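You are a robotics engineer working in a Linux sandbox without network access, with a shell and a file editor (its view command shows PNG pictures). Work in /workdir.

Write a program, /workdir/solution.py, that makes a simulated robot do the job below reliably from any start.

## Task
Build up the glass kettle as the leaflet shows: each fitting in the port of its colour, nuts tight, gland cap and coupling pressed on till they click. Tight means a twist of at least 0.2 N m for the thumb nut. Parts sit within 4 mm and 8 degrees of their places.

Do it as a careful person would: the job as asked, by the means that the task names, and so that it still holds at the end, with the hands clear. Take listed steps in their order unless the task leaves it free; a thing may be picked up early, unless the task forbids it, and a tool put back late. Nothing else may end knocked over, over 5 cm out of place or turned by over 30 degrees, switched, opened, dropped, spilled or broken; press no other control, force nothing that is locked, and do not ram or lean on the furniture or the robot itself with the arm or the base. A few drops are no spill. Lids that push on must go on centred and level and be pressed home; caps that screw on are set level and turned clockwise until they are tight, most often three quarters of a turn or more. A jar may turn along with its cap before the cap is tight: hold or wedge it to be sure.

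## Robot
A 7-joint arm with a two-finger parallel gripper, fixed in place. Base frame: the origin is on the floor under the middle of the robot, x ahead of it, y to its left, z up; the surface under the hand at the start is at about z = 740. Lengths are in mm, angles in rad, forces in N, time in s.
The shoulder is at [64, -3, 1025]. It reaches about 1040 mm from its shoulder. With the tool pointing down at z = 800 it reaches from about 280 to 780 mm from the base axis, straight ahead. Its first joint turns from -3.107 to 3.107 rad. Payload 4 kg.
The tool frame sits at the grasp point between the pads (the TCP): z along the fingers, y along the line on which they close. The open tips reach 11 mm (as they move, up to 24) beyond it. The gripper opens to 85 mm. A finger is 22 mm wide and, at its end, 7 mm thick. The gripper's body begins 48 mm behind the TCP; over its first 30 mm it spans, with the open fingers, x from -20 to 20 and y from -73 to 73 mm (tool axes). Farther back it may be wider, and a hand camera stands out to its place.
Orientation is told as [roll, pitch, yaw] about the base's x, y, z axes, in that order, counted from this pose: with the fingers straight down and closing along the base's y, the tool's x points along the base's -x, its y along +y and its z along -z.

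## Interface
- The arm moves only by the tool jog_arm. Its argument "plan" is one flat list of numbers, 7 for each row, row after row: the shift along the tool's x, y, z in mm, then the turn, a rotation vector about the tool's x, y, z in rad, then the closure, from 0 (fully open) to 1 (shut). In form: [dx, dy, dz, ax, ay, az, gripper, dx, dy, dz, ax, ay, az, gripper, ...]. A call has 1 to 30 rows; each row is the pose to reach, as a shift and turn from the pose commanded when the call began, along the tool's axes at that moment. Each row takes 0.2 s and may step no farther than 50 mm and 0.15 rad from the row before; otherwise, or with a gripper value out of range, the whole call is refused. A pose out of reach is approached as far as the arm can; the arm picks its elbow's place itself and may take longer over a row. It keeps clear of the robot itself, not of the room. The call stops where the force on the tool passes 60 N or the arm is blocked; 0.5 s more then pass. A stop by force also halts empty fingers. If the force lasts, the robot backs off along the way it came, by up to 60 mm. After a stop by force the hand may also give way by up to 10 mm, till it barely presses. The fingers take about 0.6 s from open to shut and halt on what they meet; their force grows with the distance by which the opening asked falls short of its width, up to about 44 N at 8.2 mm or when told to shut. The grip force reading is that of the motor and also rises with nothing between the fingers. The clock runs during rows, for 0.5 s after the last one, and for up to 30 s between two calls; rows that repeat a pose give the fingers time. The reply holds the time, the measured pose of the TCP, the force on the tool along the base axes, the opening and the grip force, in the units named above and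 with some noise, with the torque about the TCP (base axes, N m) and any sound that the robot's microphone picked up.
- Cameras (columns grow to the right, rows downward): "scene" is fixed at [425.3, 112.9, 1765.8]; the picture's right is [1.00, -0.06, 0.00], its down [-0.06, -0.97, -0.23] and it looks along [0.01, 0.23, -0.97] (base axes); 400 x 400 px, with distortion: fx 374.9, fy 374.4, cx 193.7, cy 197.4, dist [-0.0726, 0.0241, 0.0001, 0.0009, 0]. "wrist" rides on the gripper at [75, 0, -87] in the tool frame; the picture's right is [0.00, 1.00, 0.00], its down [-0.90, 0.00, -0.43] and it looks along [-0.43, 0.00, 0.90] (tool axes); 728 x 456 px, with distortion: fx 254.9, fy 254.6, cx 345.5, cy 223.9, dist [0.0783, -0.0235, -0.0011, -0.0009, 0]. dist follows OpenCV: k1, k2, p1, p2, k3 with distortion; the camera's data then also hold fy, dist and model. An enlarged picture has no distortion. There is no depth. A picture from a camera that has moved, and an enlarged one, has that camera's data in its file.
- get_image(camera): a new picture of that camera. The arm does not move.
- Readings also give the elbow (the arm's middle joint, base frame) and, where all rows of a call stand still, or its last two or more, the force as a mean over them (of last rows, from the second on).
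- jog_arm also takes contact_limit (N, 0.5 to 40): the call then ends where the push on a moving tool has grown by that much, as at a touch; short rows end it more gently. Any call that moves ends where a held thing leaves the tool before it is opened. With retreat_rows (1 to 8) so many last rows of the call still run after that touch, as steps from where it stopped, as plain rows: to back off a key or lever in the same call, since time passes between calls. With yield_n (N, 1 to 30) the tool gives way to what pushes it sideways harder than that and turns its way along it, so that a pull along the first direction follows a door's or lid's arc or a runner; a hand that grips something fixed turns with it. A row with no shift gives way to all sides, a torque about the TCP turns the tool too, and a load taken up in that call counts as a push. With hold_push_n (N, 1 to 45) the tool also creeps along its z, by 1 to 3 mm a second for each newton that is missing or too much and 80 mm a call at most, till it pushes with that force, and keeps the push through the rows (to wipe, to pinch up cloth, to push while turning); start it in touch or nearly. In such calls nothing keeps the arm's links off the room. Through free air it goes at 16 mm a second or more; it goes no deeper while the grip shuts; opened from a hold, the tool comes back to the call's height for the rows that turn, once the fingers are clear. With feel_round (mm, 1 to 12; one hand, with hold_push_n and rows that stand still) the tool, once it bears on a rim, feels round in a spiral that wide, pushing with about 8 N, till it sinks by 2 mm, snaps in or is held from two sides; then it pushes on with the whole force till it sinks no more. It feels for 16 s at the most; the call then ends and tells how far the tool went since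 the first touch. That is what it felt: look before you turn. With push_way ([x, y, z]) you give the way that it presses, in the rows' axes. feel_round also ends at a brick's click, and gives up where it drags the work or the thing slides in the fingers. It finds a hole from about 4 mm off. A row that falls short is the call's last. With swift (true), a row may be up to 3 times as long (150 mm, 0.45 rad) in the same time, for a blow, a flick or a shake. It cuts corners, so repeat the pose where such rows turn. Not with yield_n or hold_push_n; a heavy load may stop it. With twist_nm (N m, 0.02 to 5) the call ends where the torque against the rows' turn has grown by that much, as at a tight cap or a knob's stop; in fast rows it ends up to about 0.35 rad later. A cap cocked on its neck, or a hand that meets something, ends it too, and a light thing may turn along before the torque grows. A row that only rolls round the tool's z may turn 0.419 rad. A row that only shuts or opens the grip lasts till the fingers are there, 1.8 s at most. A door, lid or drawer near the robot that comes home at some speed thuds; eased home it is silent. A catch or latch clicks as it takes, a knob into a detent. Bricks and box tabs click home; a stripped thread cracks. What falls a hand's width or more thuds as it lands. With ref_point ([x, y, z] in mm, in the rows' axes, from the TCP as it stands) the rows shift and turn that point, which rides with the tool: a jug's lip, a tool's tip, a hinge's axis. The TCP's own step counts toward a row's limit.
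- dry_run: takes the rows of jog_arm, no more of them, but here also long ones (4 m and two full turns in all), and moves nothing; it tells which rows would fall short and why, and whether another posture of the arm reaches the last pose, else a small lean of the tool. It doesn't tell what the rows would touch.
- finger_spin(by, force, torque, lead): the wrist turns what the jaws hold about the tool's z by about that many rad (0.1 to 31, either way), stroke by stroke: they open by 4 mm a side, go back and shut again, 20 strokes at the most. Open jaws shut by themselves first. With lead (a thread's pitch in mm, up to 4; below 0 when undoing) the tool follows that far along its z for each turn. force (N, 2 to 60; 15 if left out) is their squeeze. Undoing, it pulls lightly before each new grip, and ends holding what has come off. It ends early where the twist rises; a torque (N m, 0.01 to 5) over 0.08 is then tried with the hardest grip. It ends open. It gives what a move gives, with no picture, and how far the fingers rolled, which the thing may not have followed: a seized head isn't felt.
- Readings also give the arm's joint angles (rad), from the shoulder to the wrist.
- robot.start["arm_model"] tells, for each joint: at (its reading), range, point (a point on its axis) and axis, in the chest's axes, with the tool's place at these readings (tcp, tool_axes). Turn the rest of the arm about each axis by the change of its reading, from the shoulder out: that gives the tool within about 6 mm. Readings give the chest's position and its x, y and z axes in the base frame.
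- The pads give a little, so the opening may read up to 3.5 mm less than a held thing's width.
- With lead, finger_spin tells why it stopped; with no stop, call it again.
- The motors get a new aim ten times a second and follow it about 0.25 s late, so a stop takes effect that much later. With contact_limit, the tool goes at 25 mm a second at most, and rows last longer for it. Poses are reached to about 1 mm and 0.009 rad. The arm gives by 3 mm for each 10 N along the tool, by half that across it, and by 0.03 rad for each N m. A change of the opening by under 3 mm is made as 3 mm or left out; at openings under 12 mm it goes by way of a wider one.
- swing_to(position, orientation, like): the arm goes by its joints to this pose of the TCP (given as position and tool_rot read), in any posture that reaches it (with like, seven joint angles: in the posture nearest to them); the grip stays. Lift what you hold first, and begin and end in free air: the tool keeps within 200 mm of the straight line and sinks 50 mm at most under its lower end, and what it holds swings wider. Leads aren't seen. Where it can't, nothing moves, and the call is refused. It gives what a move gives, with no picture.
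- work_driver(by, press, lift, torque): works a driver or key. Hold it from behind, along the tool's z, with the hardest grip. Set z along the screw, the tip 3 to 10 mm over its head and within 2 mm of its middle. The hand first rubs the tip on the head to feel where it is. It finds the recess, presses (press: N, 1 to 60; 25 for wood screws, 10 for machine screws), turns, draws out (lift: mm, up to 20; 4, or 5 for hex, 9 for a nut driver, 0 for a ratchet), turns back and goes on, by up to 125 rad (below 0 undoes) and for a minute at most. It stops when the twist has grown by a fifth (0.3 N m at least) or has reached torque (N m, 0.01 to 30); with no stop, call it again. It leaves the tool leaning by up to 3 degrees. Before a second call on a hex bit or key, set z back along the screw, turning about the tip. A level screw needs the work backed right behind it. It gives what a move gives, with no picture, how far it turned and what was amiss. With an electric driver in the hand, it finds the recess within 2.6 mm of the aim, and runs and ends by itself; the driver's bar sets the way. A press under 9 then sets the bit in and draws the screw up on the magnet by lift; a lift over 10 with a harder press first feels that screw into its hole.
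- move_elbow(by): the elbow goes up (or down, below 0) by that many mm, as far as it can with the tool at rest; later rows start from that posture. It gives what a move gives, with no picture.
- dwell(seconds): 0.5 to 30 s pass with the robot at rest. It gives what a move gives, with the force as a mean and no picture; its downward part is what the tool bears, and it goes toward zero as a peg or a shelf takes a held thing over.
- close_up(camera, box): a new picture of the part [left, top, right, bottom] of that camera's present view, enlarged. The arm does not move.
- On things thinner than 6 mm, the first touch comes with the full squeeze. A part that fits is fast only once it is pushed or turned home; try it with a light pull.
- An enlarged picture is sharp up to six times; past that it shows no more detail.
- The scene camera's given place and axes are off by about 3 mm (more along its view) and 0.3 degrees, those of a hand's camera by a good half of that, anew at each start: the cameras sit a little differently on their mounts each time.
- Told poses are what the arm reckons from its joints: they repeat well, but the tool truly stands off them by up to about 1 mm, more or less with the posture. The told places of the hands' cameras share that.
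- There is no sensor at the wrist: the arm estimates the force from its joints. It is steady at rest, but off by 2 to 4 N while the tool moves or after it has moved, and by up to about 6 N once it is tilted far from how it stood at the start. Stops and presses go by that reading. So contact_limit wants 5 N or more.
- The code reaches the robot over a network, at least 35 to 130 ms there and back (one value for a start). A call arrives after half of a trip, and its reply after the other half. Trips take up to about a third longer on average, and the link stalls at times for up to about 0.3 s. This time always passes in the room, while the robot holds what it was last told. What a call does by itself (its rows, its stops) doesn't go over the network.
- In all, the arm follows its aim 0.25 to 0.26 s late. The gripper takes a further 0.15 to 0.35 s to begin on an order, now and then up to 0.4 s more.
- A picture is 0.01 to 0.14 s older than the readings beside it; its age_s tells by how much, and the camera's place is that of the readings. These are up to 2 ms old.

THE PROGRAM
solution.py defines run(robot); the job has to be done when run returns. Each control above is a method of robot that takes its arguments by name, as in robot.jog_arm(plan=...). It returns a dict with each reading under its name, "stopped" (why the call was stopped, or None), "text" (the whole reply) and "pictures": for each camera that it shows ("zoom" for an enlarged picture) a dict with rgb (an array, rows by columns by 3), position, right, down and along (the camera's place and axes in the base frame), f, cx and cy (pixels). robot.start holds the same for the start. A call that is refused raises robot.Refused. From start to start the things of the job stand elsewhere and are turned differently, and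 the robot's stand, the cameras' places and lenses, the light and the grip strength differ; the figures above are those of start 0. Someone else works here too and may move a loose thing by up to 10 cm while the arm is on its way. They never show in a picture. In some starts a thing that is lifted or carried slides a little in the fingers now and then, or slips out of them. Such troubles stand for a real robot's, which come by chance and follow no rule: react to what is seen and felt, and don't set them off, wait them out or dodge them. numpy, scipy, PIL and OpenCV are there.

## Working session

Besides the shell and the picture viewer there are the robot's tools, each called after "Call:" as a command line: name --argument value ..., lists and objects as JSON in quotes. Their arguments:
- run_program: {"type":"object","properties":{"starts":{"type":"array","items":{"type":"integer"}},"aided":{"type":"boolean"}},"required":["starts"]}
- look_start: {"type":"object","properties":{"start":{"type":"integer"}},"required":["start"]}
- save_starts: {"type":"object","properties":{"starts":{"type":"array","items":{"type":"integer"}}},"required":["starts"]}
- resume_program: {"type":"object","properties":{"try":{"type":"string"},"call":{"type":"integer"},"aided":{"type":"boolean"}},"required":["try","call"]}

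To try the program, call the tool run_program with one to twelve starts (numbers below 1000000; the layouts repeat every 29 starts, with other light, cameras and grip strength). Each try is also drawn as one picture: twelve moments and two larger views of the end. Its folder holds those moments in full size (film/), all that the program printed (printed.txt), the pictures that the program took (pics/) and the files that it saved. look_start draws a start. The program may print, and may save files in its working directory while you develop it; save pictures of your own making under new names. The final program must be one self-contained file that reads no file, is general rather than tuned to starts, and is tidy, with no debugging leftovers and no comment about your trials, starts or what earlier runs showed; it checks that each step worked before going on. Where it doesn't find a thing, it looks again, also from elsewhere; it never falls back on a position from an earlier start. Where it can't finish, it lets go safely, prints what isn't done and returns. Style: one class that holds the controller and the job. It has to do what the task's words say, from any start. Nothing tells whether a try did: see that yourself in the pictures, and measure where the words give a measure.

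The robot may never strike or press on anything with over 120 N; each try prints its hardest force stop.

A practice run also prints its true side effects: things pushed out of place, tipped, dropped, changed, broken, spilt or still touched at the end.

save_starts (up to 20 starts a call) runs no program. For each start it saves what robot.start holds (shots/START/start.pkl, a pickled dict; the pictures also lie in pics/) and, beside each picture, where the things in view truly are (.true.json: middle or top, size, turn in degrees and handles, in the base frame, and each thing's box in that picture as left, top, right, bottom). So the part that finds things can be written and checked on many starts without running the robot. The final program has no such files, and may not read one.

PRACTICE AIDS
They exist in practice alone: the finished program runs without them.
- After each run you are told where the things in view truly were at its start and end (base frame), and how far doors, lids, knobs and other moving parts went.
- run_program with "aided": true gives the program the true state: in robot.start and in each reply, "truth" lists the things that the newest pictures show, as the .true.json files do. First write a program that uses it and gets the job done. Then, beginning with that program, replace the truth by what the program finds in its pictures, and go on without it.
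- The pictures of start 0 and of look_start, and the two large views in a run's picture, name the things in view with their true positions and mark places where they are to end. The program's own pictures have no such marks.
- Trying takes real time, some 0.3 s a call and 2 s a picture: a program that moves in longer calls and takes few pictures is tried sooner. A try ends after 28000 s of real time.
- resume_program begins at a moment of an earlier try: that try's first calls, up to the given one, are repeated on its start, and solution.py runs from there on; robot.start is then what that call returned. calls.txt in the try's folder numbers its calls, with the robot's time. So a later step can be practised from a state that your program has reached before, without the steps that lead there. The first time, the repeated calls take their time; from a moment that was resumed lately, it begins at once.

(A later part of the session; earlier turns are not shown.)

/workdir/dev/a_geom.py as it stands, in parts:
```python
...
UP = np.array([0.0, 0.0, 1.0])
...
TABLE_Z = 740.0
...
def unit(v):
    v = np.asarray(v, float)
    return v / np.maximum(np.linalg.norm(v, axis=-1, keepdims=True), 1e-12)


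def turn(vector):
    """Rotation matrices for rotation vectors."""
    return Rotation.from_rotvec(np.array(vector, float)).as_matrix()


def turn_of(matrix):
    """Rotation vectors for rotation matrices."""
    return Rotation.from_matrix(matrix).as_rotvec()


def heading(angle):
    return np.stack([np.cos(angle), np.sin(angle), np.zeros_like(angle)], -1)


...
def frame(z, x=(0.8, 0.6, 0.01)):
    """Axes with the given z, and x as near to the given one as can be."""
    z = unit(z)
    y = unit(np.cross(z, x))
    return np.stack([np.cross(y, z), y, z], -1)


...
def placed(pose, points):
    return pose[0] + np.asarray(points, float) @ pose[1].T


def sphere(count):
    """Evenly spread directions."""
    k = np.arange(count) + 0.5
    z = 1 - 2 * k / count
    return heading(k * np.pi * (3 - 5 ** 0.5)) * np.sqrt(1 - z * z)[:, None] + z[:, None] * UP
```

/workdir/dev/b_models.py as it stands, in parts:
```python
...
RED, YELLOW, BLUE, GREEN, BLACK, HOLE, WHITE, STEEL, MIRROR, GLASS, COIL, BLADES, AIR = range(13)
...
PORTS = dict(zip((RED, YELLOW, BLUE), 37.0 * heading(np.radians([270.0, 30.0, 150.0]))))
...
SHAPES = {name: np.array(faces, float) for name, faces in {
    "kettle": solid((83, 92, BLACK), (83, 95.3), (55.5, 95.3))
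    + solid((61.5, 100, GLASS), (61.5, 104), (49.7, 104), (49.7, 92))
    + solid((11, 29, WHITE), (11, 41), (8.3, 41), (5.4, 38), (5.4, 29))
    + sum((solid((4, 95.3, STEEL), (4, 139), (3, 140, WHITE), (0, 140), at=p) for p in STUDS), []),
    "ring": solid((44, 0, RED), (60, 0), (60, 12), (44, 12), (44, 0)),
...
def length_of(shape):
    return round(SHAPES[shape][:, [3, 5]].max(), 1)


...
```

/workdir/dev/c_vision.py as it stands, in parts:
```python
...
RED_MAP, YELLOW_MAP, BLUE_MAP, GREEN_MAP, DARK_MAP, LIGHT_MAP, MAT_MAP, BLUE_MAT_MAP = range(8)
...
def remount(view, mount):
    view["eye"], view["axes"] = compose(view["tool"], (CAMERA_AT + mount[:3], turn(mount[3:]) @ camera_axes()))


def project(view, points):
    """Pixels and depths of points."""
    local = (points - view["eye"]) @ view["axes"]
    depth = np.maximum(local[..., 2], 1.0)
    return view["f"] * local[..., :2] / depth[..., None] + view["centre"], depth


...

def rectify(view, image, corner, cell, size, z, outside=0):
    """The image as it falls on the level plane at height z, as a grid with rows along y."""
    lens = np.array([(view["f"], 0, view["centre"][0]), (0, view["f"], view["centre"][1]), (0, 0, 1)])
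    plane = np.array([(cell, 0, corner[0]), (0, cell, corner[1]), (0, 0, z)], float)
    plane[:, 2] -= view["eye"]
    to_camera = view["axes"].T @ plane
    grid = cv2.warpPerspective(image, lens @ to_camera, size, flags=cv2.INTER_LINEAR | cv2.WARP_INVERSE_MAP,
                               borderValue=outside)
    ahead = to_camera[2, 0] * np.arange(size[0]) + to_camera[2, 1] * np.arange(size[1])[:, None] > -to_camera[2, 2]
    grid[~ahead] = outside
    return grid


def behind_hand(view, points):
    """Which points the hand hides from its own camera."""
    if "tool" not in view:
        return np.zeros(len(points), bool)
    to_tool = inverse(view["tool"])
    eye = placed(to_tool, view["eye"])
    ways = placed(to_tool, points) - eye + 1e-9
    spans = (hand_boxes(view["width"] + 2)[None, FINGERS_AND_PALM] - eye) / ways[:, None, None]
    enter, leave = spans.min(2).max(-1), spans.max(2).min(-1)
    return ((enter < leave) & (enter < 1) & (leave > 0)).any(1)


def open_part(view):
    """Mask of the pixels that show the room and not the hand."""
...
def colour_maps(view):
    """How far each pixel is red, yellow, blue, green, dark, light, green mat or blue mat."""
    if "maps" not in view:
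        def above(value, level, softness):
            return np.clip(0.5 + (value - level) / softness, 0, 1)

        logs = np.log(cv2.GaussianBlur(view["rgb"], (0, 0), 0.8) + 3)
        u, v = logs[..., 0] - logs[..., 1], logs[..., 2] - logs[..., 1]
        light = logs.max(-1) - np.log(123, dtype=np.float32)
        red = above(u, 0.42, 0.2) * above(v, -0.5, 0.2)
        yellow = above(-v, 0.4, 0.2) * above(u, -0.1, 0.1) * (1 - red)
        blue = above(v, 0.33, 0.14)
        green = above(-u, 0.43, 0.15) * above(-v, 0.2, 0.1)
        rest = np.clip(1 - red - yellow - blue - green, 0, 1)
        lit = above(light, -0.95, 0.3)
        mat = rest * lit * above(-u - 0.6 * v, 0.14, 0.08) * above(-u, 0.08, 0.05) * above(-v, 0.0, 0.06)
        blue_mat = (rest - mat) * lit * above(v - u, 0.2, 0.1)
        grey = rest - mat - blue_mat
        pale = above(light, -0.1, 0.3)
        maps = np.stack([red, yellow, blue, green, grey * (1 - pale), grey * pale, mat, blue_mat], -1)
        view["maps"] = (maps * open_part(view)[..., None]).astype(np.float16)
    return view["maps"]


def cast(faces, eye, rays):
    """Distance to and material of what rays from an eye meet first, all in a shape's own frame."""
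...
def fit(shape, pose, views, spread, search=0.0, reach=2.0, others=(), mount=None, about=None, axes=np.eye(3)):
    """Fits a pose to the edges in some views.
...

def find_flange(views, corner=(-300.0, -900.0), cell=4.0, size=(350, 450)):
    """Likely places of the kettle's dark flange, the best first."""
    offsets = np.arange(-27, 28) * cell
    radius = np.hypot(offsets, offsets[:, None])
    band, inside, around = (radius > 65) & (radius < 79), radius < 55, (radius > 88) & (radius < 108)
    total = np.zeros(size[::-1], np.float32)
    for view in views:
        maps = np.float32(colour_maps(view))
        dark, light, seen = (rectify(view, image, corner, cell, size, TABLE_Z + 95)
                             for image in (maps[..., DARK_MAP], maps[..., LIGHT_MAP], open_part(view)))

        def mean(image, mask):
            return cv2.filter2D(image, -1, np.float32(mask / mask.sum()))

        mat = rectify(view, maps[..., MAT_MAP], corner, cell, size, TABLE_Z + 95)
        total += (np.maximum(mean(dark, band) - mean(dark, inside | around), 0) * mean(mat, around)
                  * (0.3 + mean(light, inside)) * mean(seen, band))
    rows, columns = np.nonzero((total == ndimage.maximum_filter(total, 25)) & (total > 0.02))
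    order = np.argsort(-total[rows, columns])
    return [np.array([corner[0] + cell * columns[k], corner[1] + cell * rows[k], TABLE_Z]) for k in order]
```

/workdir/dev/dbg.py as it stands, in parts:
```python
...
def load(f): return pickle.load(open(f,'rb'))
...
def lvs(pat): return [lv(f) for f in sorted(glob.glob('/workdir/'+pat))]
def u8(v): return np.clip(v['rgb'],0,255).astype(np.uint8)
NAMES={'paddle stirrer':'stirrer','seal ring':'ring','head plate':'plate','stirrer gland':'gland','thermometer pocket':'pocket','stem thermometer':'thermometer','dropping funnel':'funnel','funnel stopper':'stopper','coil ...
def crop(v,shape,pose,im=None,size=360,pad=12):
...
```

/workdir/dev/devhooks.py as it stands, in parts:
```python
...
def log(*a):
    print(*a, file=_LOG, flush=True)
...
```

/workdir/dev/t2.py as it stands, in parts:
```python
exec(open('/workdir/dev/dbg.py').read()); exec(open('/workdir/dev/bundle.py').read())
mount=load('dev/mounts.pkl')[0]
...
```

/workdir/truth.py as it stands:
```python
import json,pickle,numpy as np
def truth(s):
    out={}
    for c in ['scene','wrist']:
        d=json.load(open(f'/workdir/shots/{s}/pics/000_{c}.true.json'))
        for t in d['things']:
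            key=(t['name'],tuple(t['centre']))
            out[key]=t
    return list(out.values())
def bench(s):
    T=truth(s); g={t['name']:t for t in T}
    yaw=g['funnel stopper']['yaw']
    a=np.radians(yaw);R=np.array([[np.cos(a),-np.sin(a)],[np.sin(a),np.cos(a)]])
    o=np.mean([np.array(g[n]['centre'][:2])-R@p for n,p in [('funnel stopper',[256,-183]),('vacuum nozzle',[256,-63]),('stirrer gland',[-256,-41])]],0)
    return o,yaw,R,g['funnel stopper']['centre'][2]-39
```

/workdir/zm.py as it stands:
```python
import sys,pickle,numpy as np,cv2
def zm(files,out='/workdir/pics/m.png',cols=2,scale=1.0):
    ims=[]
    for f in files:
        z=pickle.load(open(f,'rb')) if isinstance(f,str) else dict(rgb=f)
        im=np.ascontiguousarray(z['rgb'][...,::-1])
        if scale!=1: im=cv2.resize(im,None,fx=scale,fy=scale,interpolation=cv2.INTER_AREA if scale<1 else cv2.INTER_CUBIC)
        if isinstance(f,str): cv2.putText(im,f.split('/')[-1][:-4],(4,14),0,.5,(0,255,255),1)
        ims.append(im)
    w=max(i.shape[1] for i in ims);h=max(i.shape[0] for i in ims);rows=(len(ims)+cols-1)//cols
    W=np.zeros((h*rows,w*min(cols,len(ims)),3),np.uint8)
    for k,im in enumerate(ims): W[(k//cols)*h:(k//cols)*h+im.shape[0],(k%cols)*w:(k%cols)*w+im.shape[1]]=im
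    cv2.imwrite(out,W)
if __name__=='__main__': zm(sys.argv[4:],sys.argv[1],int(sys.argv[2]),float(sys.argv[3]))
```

View /workdir/pics/m.png

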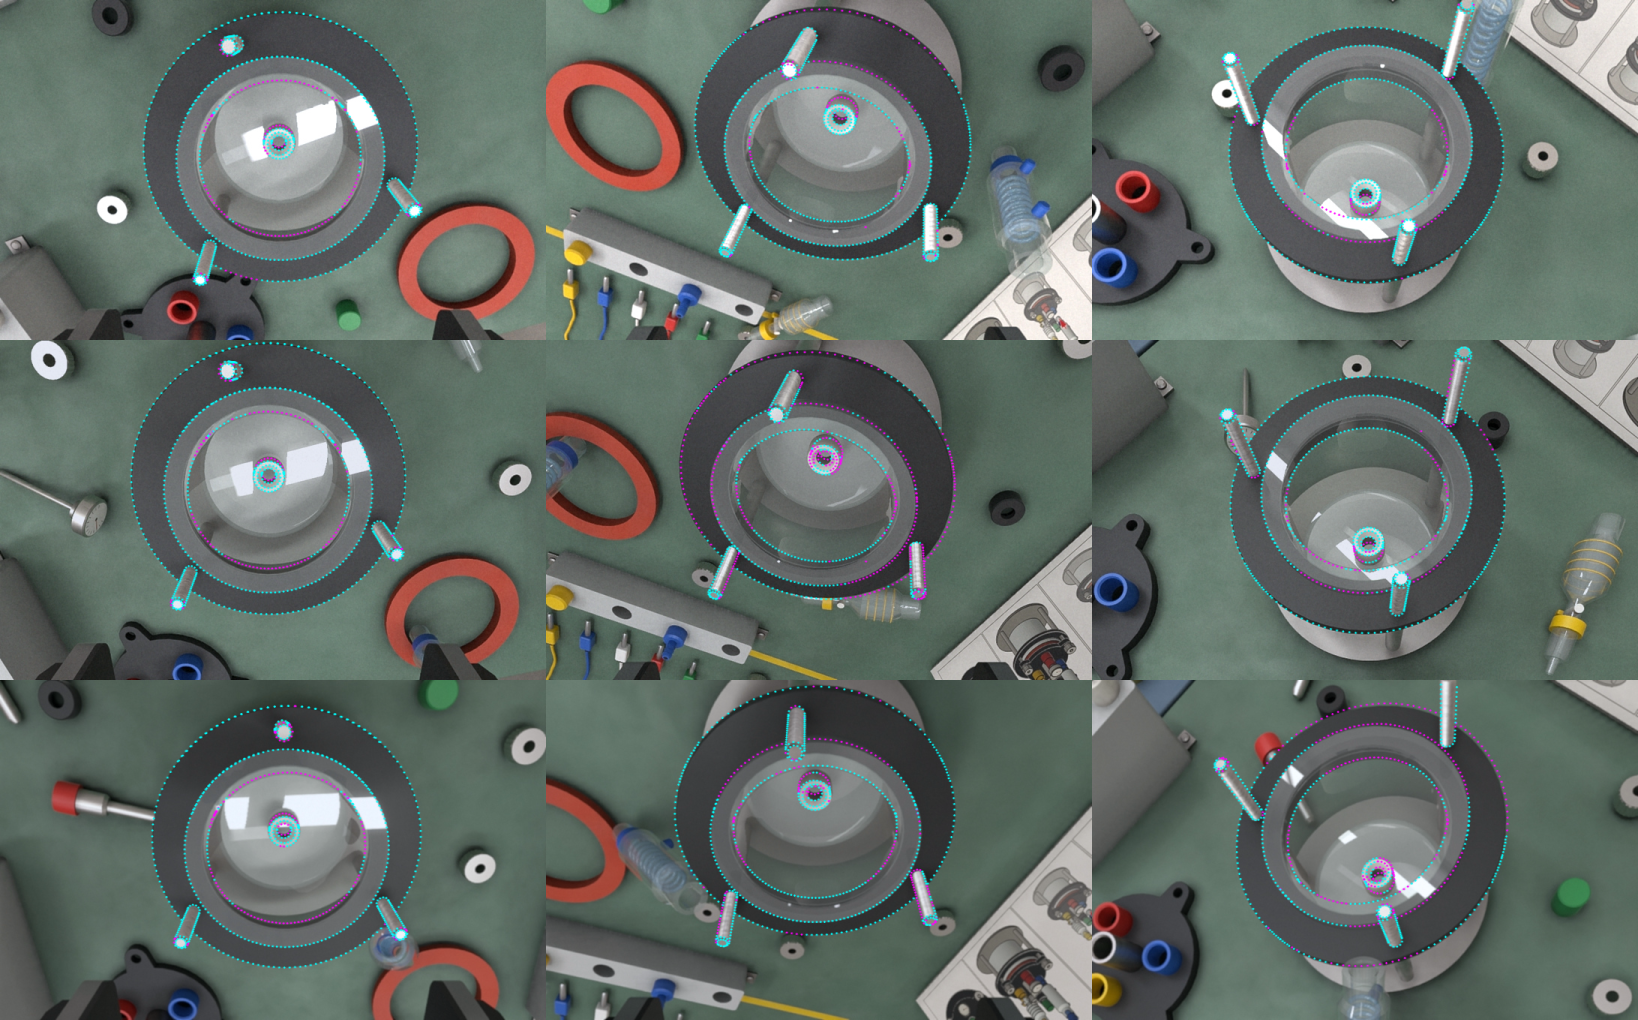

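```bash
cd /workdir && cat > dev/t3.py <<'E'
exec(open('/workdir/dev/dbg.py').read())
for s in (0,2,8,9,27,21):
    vs=lvs(f'runs/010_start{s}/v*_kettle.pkl'); K=load(f'runs/010_start{s}/kettle.pkl')
    o,yaw,R,z=bench(s); L={int(l.split()[0][1:]):l for l in open(f'runs/010_start{s}/log.txt') if l.startswith('  #')}
    print(s)
    for v in vs:
        remount(v,np.zeros(6))
        pose,sup=fit('kettle',(np.r_[o,740],turn(UP*np.radians(yaw))),[v],[5,5,5,.02,.02,.02],search=5,reach=2)
        d=placed(pose,[0,0,100])-np.r_[o,840]; n=int(v['name'][1:4]); l=L[n-1]
        print('  ',v['name'][:4],'tool',(d@v['tool'][1]).round(1),'base',d.round(1),(turn_of(pose[1]@turn(UP*np.radians(yaw)).T)*1000).round(0),round(sup,2),l.split()[3:5],l[l.index(' q '):][:48])
E
python3 dev/t3.py
```

```text
0
   v003 tool [-2.6 -2.1 -1. ] base [-3.3 -0.4  1. ] [-3. -3.  3.] 0.72 ['move_', '0']  q [ 0.96  0.63  0.3   1.1  -0.18  1.44  0.12]  
   v006 tool [-2.8 -1.1 -1.1] base [-0.   3.   1.1] [ 0. -1. -2.] 0.72 ['move_', '0']  q [ 1.    0.64  0.36  1.1  -0.21  1.44 -1.86]  
   v010 tool [-2.  -1.2 -0.9] base [ 1.5 -1.8  0.9] [ 0. -0.  0.] 0.78 ['move_', '0']  q [ 0.61  0.67 -0.44  1.08  0.27  1.45  1.81]  
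   v013 tool [-2.  -1.3 -1.1] base [ 0.8 -1.9  1.6] [-0. -2.  0.] 0.72 ['move_', '0']  q [ 0.89  0.51 -0.33  1.39  0.53  1.24  1.4 ]  
   v016 tool [-2.  -0.8 -0.8] base [ 1.6 -1.4  1. ] [ 1. -1. -0.] 0.72 ['move_', '0']  q [ 0.07  0.18 -0.64  2.    0.09  0.39  2.3 ]  
   v019 tool [-2.3 -1.7 -0.6] base [-1.8 -2.3 -0.3] [-2. -0. -0.] 0.74 ['move_', '0']  q [ 0.1   0.54 -0.12  1.63 -0.58  1.14  1.59]  
2
   v002 tool [ 1.   0.  -3.7] base [ 1.  -0.2  3.7] [ 2.  1. -5.] 0.73 ['jog_a', '30']  q [-0.31  0.38 -0.2   1.51  0.08  1.26 -0.07]  
   v004 tool [ 1.2 -0.8 -3.5] base [ 0.  -1.4  3.5] [1. 6. 1.] 0.77 ['jog_a', '19']  q [-0.03  0.36  0.19  1.52 -0.07  1.27 -1.93]  
   v008 tool [ 0.9 -0.3 -3.6] base [-0.5  0.8  3.6] [-1.  3. -4.] 0.78 ['move_', '0']  q [-0.51  0.41 -0.49  1.5   0.2   1.28  1.81]  
   v011 tool [ 0.7 -0.3 -3.6] base [-0.8  1.7  3.1] [-2.  2. -5.] 0.74 ['move_', '0']  q [-0.16  0.36 -0.47  1.64  0.54  1.26  1.49]  
   v014 tool [ 0.8 -0.2 -3.4] base [-2.3  1.   2.5] [ 2.  4. -7.] 0.7 ['move_', '0']  q [-0.83 -0.13 -0.29  2.28 -0.56  0.46  2.85]  
   v016 tool [ 0.6 -0.1 -3.4] base [-1.1 -1.   3.1] [ 1.  5. -4.] 0.72 ['jog_a', '10']  q [-0.96  0.47 -0.04  1.74 -0.59  1.19  2.46]  
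8
   v003 tool [-2.2  3.  -1.1] base [-3.7  0.7  1.1] [0. 2. 2.] 0.78 ['move_', '0']  q [-1.35  0.48 -0.35  1.38  0.16  1.31 -0.14]  
   v005 tool [ 0.5  3.7 -1.2] base [-0.6  3.7  1.2] [7. 3. 1.] 0.79 ['jog_a', '19']  q [-1.08  0.45  0.1   1.39 -0.04  1.31 -1.94]  
   v009 tool [-0.2  0.6 -1.2] base [ 0.4 -0.5  1.2] [ 4. -2.  3.] 0.81 ['move_', '0']  q [-1.23  0.46 -0.15  1.38  0.07  1.3   1.96]  
   v011 tool [-0.1  0.3 -1.2] base [0.6 0.1 1.1] [4. 0. 2.] 0.77 ['jog_a', '6']  q [-0.89  0.46 -0.14  1.47  0.44  1.3   1.83]  
   v013 tool [ 0.7  1.4 -1.2] base [1.1 0.2 1.7] [ 3. -2.  3.] 0.69 ['jog_a', '10']  q [-1.58 -0.03 -0.11  2.24 -0.51  0.39  2.62]  
   v015 tool [ 0.4  1.  -1.8] base [-0.7 -1.   1.8] [-1. -4.  1.] 0.77 ['jog_a', '11']  q [-1.81  0.5   0.09  1.7  -0.65  1.22  2.2 ]  
9
   v003 tool [ 1.9 -1.2 -0.7] base [1.  2.  0.8] [ 8. -2. -8.] 0.79 ['move_', '0']  q [ 0.52  0.54 -0.02  1.25  0.01  1.35 -0.01]  
   v006 tool [ 0.1 -3.  -0.6] base [3.  0.2 0.6] [  1.  -2. -10.] 0.77 ['move_', '0']  q [ 0.59  0.56  0.11  1.22 -0.06  1.38 -1.96]  
   v010 tool [-0.3 -0.5 -0.6] base [-0.  -0.6  0.6] [ 5.  4. -9.] 0.81 ['move_', '0']  q [ 0.4   0.57 -0.24  1.21  0.13  1.38  1.9 ]  
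   v012 tool [ 0.2 -1.3 -0.1] base [-0.7 -1.1  0.2] [  4.   3. -10.] 0.74 ['jog_a', '5']  q [ 0.72  0.53 -0.2   1.35  0.47  1.32  1.75]  
   v015 tool [-1.7 -0.7 -0.6] base [ 0.8 -1.6  0.7] [  5.   3. -10.] 0.72 ['move_', '0']  q [-0.05  0.08 -0.39  2.1  -0.21  0.38  2.49]  
   v017 tool [ 0.3  1.3 -1.7] base [ 1.4 -0.6  1.5] [ 4.  3. -9.] 0.76 ['jog_a', '14']  q [-0.24  0.55 -0.15  1.63 -0.55  1.15  1.94]  
27
   v003 tool [1.6 0.5 0. ] base [ 1.5  0.8 -0. ] [ 2. -5. -0.] 0.71 ['move_', '0']  q [ 0.95  0.54  0.37  1.27 -0.19  1.37  0.15]  
   v006 tool [ 1.6 -0.2  0.2] base [ 0.7 -1.5 -0.2] [-4. -4. -4.] 0.73 ['move_', '0']  q [ 1.02  0.54  0.53  1.3  -0.27  1.37 -1.77]  
   v010 tool [0.8 0.1 0.4] base [-0.7  0.4 -0.4] [-0.  3.  1.] 0.74 ['move_', '0']  q [ 0.63  0.52 -0.16  1.28  0.09  1.34  1.95]  
   v012 tool [1.  0.7 0.1] base [-0.5  1.  -0.4] [0. 2. 2.] 0.72 ['jog_a', '5']  q [ 0.95  0.41 -0.1   1.54  0.41  1.16  1.55]  
   v014 tool [ 1.2 -0.1  0.5] base [-0.9  0.7 -0.7] [-0.  3.  1.] 0.68 ['jog_a', '8']  q [ 0.21  0.04 -0.23  2.17 -0.44  0.38  2.61]  
   v016 tool [ 0.5 -0.2  0.5] base [-0.2  0.7 -0.1] [-1.  2. -1.] 0.73 ['jog_a', '14']  q [ 0.06  0.49  0.05  1.71 -0.63  1.19  1.81]  
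21
   v003 tool [ 2.9 -0.7  0.3] base [ 1.6  2.5 -0.3] [ 8. -2.  0.] 0.81 ['move_', '0']  q [ 0.92  0.68  0.37  1.03 -0.23  1.47  0.15]  
   v006 tool [ 1.8 -1.2  0.1] base [ 1.7 -1.3 -0.1] [-2. -3. -1.] 0.81 ['move_', '0']  q [ 0.95  0.66  0.47  1.07 -0.28  1.46 -1.8 ]  
   v010 tool [2.1 0.  0.2] base [-1.9  0.8 -0.2] [ 2.  6. -0.] 0.84 ['move_', '0']  q [ 0.62  0.66 -0.23  1.05  0.14  1.44  1.94]  
   v012 tool [ 2.2 -0.1  0.4] base [-1.8  0.6 -1.1] [ 2.  5. -1.] 0.77 ['jog_a', '5']  q [ 0.92  0.52 -0.13  1.36  0.43  1.23  1.58]  
   v015 tool [1.7 0.1 0.3] base [-1.4  0.5 -0.9] [1. 5. 1.] 0.75 ['move_', '0']  q [ 0.18  0.18 -0.42  1.98 -0.03  0.4   2.48]  
   v017 tool [ 3.   0.  -0.3] base [0.3 2.4 1.8] [ 7.  4. -1.] 0.78 ['jog_a', '17']  q [-0.01  0.58 -0.17  1.56 -0.55  1.16  1.64]  
```

```bash
cd /workdir && python3 - <<'E'
s=open('dev/c_vision.py').read()
a=s.index('def rectify'); b=s.index('def behind_hand')
s=s[:a]+'''def rectify(view, image, grid, height):
    """The image as it falls on a level plane, on a grid (pose of its corner, cell, columns and rows)."""
    (corner, axes), cell, size = grid
    lens = np.array([(view["f"], 0, view["centre"][0]), (0, view["f"], view["centre"][1]), (0, 0, 1)])
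    to_camera = view["axes"].T @ np.stack([cell * axes[:, 0], cell * axes[:, 1], corner + height * UP - view["eye"]], 1)
    plane = cv2.warpPerspective(image, lens @ to_camera, size, flags=cv2.INTER_LINEAR | cv2.WARP_INVERSE_MAP)
    plane[to_camera[2, 0] * np.arange(size[0]) + to_camera[2, 1] * np.arange(size[1])[:, None] < -to_camera[2, 2]] = 0
    return plane


def grid_round(centre, axes, half_x, half_y, cell):
    corner = np.r_[centre[:2], TABLE_Z] - axes @ [half_x, half_y, 0]
    return (corner, axes), cell, (int(2 * half_x / cell) + 1, int(2 * half_y / cell) + 1)


def grid_points(grid, rows, columns, heights):
    return placed(grid[0], np.stack([columns * grid[1], rows * grid[1], heights], -1))


def ring_mean(image, inner, outer, cell):
    """The mean of a grid over a ring round each cell."""
    offsets = np.arange(-int(outer / cell) - 1, int(outer / cell) + 2) * cell
    radius = np.hypot(offsets, offsets[:, None])
    mask = np.clip((outer - radius) / cell + 0.5, 0, 1) * (np.clip((radius - inner) / cell + 0.5, 0, 1) if inner else 1)
    return cv2.filter2D(image, -1, np.float32(mask / mask.sum()), borderType=cv2.BORDER_CONSTANT)


'''+s[b:]
a=s.index('def find_flange')
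s=s[:a]
s=s.replace('''view["maps"] = (maps * open_part(view)[..., None]).astype(np.float16)''','''view["maps"] = (255 * maps * open_part(view)[..., None]).astype(np.uint8)''')
s=s.replace('''"""How far each pixel is red''','''"""How far (0 to 255) each pixel is red''')
open('dev/c_vision.py','w').write(s)
E
cat > dev/d_find.py <<'E'
# ---------------------------------------------------------------- finding things

# What marks a part in a picture: the mark's height on the part, and rings (map, inner, outer, weight).
MARKS = {
    "plate": (10, ((DARK_MAP, 50, 59, 1), (DARK_MAP, 66, 80, -0.7), (RED_MAP, 22, 52, 3), (YELLOW_MAP, 22, 52, 3),
                   (BLUE_MAP, 22, 52, 3))),
    "ring": (12, ((RED_MAP, 45, 59, 1), (RED_MAP, 30, 41, -0.5), (RED_MAP, 63, 72, -0.5))),
    "stirrer": (27, ((LIGHT_MAP, 0, 13, 1), (LIGHT_MAP, 26, 36, -1))),
    "funnel": (38.5, ((YELLOW_MAP, 0, 10, 1), (YELLOW_MAP, 16, 22, -1))),
    "condenser": (26.5, ((BLUE_MAP, 0, 11, 1), (BLUE_MAP, 16, 22, -0.5))),
    "pocket": (78, ((RED_MAP, 0, 10, 1), (RED_MAP, 16, 22, -1))),
    "thermometer": (84, ((LIGHT_MAP, 0, 13, 1), (DARK_MAP, 0, 13, 0.5), (LIGHT_MAP, 20, 27, -1),
                         (DARK_MAP, 20, 27, -0.5))),
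    "stopper": (23, ((YELLOW_MAP, 0, 10, 1), (YELLOW_MAP, 16, 22, -1))),
    "nozzle": (24, ((BLUE_MAP, 0, 10, 1), (BLUE_MAP, 16, 22, -1))),
    "coupling": (13, ((GREEN_MAP, 0, 10, 1), (GREEN_MAP, 16, 22, -1))),
    "cap": (10, ((DARK_MAP, 0, 12, 1), (DARK_MAP, 17, 23, -1))),
    "nut": (16, ((LIGHT_MAP, 5, 12, 1), (LIGHT_MAP, 15, 20, -1), (DARK_MAP, 0, 3.5, 0.3))),
    "gland": (44, ((LIGHT_MAP, 7, 12, 1), (LIGHT_MAP, 0, 4.5, -1), (LIGHT_MAP, 18, 26, -0.4))),
}
LOOKS = np.zeros((AIR, 8))
LOOKS[[RED, YELLOW, BLUE, GREEN], [RED_MAP, YELLOW_MAP, BLUE_MAP, GREEN_MAP]] = 1
LOOKS[[BLACK, HOLE, WHITE, STEEL, GLASS, BLADES], DARK_MAP] = 1, 1, 0.3, 0.6, 0.5, 0.3
LOOKS[[WHITE, STEEL, GLASS, BLADES, COIL], LIGHT_MAP] = 1, 1, 1, 1, 0.4
LOOKS[COIL, [BLUE_MAP, BLUE_MAT_MAP]] = 0.8
TEMPLATE_ANGLES = np.linspace(0, np.pi, 19)


def level_maps(view, grid, height):
    maps = colour_maps(view)
    return np.dstack([rectify(view, np.ascontiguousarray(maps[..., k:k + 4]), grid, height) for k in (0, 4)]) / np.float32(255)


def find_flange(views):
    """Likely places of the kettle's dark flange, the best first."""
    cell = 4.0
    grid = grid_round(np.array([400.0, 0.0]), np.eye(3), 700, 900, cell)
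    total = 0
    for view in views:
        maps = level_maps(view, grid, 95)
        dark = maps[..., DARK_MAP]
        band = ring_mean(dark, 65, 79, cell) - (ring_mean(dark, 0, 55, cell) + ring_mean(dark, 88, 108, cell)) / 2
        total = total + (np.maximum(band, 0) * ring_mean(maps[..., MAT_MAP], 88, 108, cell)
                         * (0.3 + ring_mean(maps[..., LIGHT_MAP], 0, 55, cell)) * ring_mean(maps.sum(-1), 65, 79, cell))
    rows, columns = np.nonzero((total == ndimage.maximum_filter(total, 25)) & (total > 0.02))
    return list(grid_points(grid, rows, columns, 0 * rows)[np.argsort(-total[rows, columns])])


def find_marks(views, grid, shapes, heights):
    """For each shape, the points where the views agree on its mark, the likeliest first."""
    volumes = {shape: [] for shape in shapes}
    for height in heights:
        maps = sum(level_maps(view, grid, height) for view in views)
        maps /= np.maximum(maps.sum(-1, keepdims=True), 1.5) + 0.3
        for shape in shapes:
            volumes[shape].append(sum(weight * ring_mean(maps[..., k], inner, outer, grid[1])
                                      for k, inner, outer, weight in MARKS[shape][1]))
    marks = {}
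    for shape, volume in volumes.items():
        volume = np.array(volume)
        layers, rows, columns = np.nonzero((volume == ndimage.maximum_filter(volume, (7, 9, 9))) & (volume > 0.1))
        order = np.argsort(-volume[layers, rows, columns])
        marks[shape] = grid_points(grid, rows, columns, heights[layers])[order]
    return marks


@lru_cache(maxsize=None)
def templates_of(shape):
    """Sample points on and round a shape and their weights on the colour maps, for each angle of view."""
    faces, length = SHAPES[shape], length_of(shape)
    radius = faces[:, [2, 4]].max()
    cell = max(0.7, np.sqrt(length * radius) / 60)
    all_points, all_weights = np.zeros((len(TEMPLATE_ANGLES), 200, 3)), np.zeros((len(TEMPLATE_ANGLES), 200, 8))
    for k, angle in enumerate(TEMPLATE_ANGLES):
        toward = np.array([np.sin(angle), 0, np.cos(angle)])
        half = length / 2 * abs(toward[0]) + radius * abs(toward[2]) + 8
        u, v = np.meshgrid(np.arange(-half, half, cell), np.arange(-radius - 8, radius + 8, cell))
        plane = (u[..., None] * np.cross(toward, [0, 1, 0]) + v[..., None] * [0, 1, 0]).reshape(-1, 3)
        rays = unit(plane - 420 * toward)
        eye = UP * length / 2 + 420 * toward
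        distance, material = cast(faces, eye, rays)
        gap, nearest = ndimage.distance_transform_edt((material == AIR).reshape(u.shape), return_indices=True)
        nearest, gap = np.ravel_multi_index(tuple(nearest), u.shape).ravel(), gap.ravel() * cell
        points = eye + rays * distance[nearest, None]
        shares = np.sqrt(np.bincount(material, minlength=AIR + 1)[:AIR] * LOOKS.any(1))
        shares[[GLASS, BLADES]] *= 0.6
        shares, used = shares / max(shares.sum(), 1), 0
        for kind in np.flatnonzero(shares > 0.04):
            for sign, among in ((1, gap == 0), (-1, (gap > 2.5) & (gap < 7))):
                among = np.flatnonzero(among & (material[nearest] == kind))
                among = among[np.linspace(0, len(among) - 1, min(len(among), int(100 * shares[kind]))).astype(int)]
                all_points[k, used:used + len(among)] = points[among]
                all_weights[k, used:used + len(among)] = sign * shares[kind] * LOOKS[kind] / max(len(among), 1)
                used += len(among)
    return np.float32(all_points), np.float32(all_weights / 255)


def likeness(shape, feet, axes, views):
    """How much the views look like the shape standing on these feet along these axes."""
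    points, weights = templates_of(shape)
    total = 0
    for view in views:
        toward = unit(view["eye"] - feet - axes * length_of(shape) / 2)
        nearest = np.round(np.arccos(np.clip((toward * axes).sum(1), -1, 1)) / TEMPLATE_ANGLES[1]).astype(int)
        samples = feet[:, None] + points[nearest] @ frame(axes, toward + 1e-6).transpose(0, 2, 1)
        maps = colour_maps(view)
        pixels = np.clip(project(view, samples)[0].round().astype(int), 0, np.array(maps.shape[1::-1]) - 1)
        total = total + np.einsum("nkc,nkc->n", maps[pixels[..., 1], pixels[..., 0]], weights[nearest])
    return total / len(views)


def lowest_point(shape, feet, axes):
    """Heights above the table of the lowest points of a shape."""
    radii, heights = SHAPES[shape][:, [2, 4]].ravel(), SHAPES[shape][:, [3, 5]].ravel()
    rise = axes[..., 2:]
    return feet[..., 2] - TABLE_Z + (heights * rise - radii * np.sqrt(np.maximum(1 - rise ** 2, 0))).min(-1)


def match_at(shape, mark, views):
    """The pose of a shape with its mark near a point that looks most like the views, and how much."""
    random = np.random.default_rng(0)
    height, length = MARKS[shape][0], length_of(shape)
    level = np.linspace(0, 2 * np.pi, int(length), endpoint=False)
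    axes = np.vstack([[UP] * 9, [-UP] * 3, sphere(int(3 * length))]
                     + [unit(heading(level) + rise * UP) for rise in (-0.1, 0.0, 0.1)])
    marks = mark + np.r_[random.normal(0, 2.0, (12, 3)), np.zeros((len(axes) - 12, 3))]
    for scatter in (3.5, 2.5, 1.5, 1.0, 0.0):
        feet = marks - axes * height
        scores = likeness(shape, feet, axes, views) + 0.02 * np.minimum(lowest_point(shape, feet, axes) + 2, 0)
        scores += 0.02 * (axes[:, 2] == 1)
        best = np.argsort(-scores)[:10]
        if not scatter:
            return (feet[best[0]], frame(axes[best[0]])), scores[best[0]]
        parents = np.repeat(best, 14)
        tilt = random.normal(0, 2 * scatter / length, (len(parents), 3)) * (np.abs(axes[parents, 2:]) < 1)
        marks = np.vstack([marks[best], marks[parents] + random.normal(0, scatter, (len(parents), 3))])
        axes = np.vstack([axes[best], unit(axes[parents] + tilt)])


def plate_at(centre, views):
    """The pose of the head plate near a point, turned as its coloured ports tell."""
    grid = grid_round(centre, np.eye(3), 52, 52, 2.0)
    maps = sum(level_maps(view, grid, centre[2] - TABLE_Z + 12) for view in views)
    rows, columns = np.indices(maps.shape[:2]) - 26
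    places = (columns + 1j * rows) * (np.hypot(rows, columns) < 26)
    spin = sum((maps[..., colour] * places).sum() * (port[0] - 1j * port[1]) for colour, port in PORTS.items())
    return centre - 10 * UP, turn(UP * np.angle(spin))


E
cat >> dev/dbg.py <<'E'
def survey_data(s,run='010'):
    K=load(f'/workdir/runs/{run}_start{s}/kettle.pkl'); vs=lvs(f'runs/{run}_start{s}/v*_survey.pkl'); ks=lvs(f'runs/{run}_start{s}/v*_kettle.pkl')
    o,yaw,R,z=bench(s); mount=np.zeros(6)
    for v in ks: remount(v,mount)
    pose,sup=fit('kettle',(np.r_[o,740],turn(UP*np.radians(yaw))),ks[:3],[5,5,.02,.003,.003,.03],reach=5,mount=mount)
    for v in vs+ks: remount(v,mount)
    return pose,vs,ks
E
cat > dev/t4.py <<'E'
exec(open('/workdir/dev/dbg.py').read())
for s in map(int,sys.argv[1:]):
    kp,vs,ks=survey_data(s); t=time.time()
    grid=grid_round(placed(kp,[0,-10,0]),kp[1],420,300,2.5)
    marks=find_marks(vs,grid,list(MARKS),np.arange(6,140,6.)); print('start',s,'%.1fs'%(time.time()-t))
    out=[]
    for T in truth(s):
        n=NAMES.get(T['name'])
        if n not in MARKS: continue
        c=np.array(T['centre']); m=marks[n]; L=length_of(n); off=MARKS[n][0]-L/2; tl=np.radians(T['tilt'])
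        e=np.hypot(np.linalg.norm((m-c)[:,:2],axis=1)-abs(off*np.sin(tl))-(11 if n=='plate' else 0),m[:,2]-c[2]-off*np.cos(tl))
        ok=np.flatnonzero(e<10)
        out.append('%s %s/%d'%(n[:5],'%d(%.0f)'%(ok[0],e[ok[0]]) if len(ok) else 'MISS(%.0f)'%e.min(),len(m)))
    print('  ',' '.join(out))
E
python3 dev/t4.py 0 2 3 4 8 9 > /tmp/a.txt & python3 dev/t4.py 13 17 19 21 22 27 > /tmp/b.txt; wait; cat /tmp/a.txt /tmp/b.txt
```

```text
start 0 4.3s
   stirr 3(2)/223 ring 0(6)/11 plate 0(2)/188 gland 8(2)/571 pocke 0(6)/86 therm 3(2)/368 funne 4(10)/106 stopp 0(5)/106 conde 4(5)/31 nozzl 0(3)/40 cap 0(5)/320 coupl 1(1)/19 nut 0(3)/868 nut 1(3)/868 nut 2(3)/868
start 2 4.3s
   stirr MISS(14)/227 ring 0(6)/8 plate 0(2)/203 gland 7(4)/541 pocke 0(1)/91 therm 0(6)/367 funne 3(7)/117 stopp 0(5)/117 conde MISS(21)/29 nozzl 0(2)/37 cap 0(5)/363 coupl 0(1)/21 nut 0(3)/2231 nut 1(3)/2231 nut 2(3)/2231
start 3 4.3s
   stirr 5(2)/244 ring 0(6)/11 plate 0(2)/225 gland 5(3)/549 pocke 0(6)/88 therm 4(3)/381 funne 3(2)/125 stopp 0(6)/125 conde MISS(11)/43 nozzl 0(2)/41 cap 0(4)/330 coupl 0(2)/14 nut 0(2)/778 nut 2(3)/778 nut 1(3)/778
start 4 4.2s
   stirr 5(9)/226 ring 0(6)/12 plate 0(2)/230 gland 4(3)/528 pocke 0(6)/86 therm 3(2)/389 funne 2(3)/129 stopp 0(6)/129 conde 3(1)/48 nozzl 0(3)/59 cap 0(7)/379 coupl 0(2)/18 nut 2(3)/763 nut 0(3)/763 nut 1(4)/763
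start 8 4.2s
   stirr 0(4)/248 ring 0(6)/12 plate 0(4)/198 gland 5(3)/595 pocke 0(5)/88 therm 11(8)/449 funne 11(5)/116 stopp 0(3)/116 conde 3(9)/34 nozzl 0(1)/34 cap 0(2)/299 coupl 0(2)/21 nut 0(4)/904 nut 2(3)/904 nut 1(2)/904
start 9 4.4s
   stirr 4(4)/212 ring 0(7)/7 plate 0(2)/221 gland 4(2)/618 pocke 0(7)/73 therm 3(1)/387 funne 4(3)/137 stopp 0(1)/137 conde 11(10)/34 nozzl 0(7)/40 cap 0(4)/391 coupl 0(4)/18 nut 0(2)/851 nut 1(2)/851 nut 2(3)/851
start 13 4.4s
   stirr 3(5)/245 ring 0(6)/5 plate 0(3)/166 gland 9(1)/564 pocke 0(5)/76 therm 3(1)/453 funne 3(8)/120 stopp 0(6)/120 conde MISS(11)/30 nozzl 0(2)/36 cap 0(5)/247 coupl 0(5)/21 nut 2(3)/905 nut 0(2)/905 nut 1(4)/905
start 17 4.4s
   stirr 3(2)/248 ring 0(6)/7 plate 0(2)/235 gland 4(4)/579 pocke 0(5)/86 therm 5(7)/369 funne MISS(11)/103 stopp 0(5)/103 conde 3(5)/39 nozzl 0(6)/44 cap 0(4)/378 coupl 0(5)/27 nut 2(3)/1490 nut 0(3)/1490 nut 1(3)/1490
start 19 4.3s
   stirr 6(4)/164 ring 0(7)/3 plate 0(2)/231 gland 4(3)/475 pocke 0(3)/77 therm 2(6)/343 funne 3(7)/133 stopp 0(5)/133 conde 6(9)/42 nozzl 0(1)/49 cap 0(5)/419 coupl 0(5)/18 nut 1(3)/890 nut 0(2)/890 nut 2(3)/890
start 21 4.2s
   stirr 2(9)/234 ring 0(7)/12 plate 0(2)/242 gland 3(2)/566 pocke 0(1)/74 therm 4(6)/372 funne 2(1)/104 stopp 0(6)/104 conde MISS(15)/35 nozzl 1(1)/32 cap 0(4)/525 coupl 0(1)/27 nut 2(3)/4135 nut 1(2)/4135 nut 0(3)/4135
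start 22 4.2s
   stirr 1(3)/243 ring 0(6)/12 plate 0(2)/189 gland 5(3)/611 pocke 0(2)/96 therm 3(3)/424 funne 10(3)/127 stopp 1(5)/127 conde 5(8)/34 nozzl 0(1)/37 cap 0(4)/269 coupl 0(2)/11 nut 0(3)/887 nut 1(3)/887 nut 2(5)/887
start 27 4.4s
   stirr 6(8)/214 ring 0(6)/13 plate 0(2)/215 gland 5(3)/520 pocke 0(5)/86 therm 3(1)/362 funne 3(3)/103 stopp 0(5)/103 conde 3(9)/29 nozzl 0(1)/43 cap 0(4)/455 coupl 0(6)/21 nut 2(3)/2576 nut 1(3)/2576 nut 0(3)/2576
```

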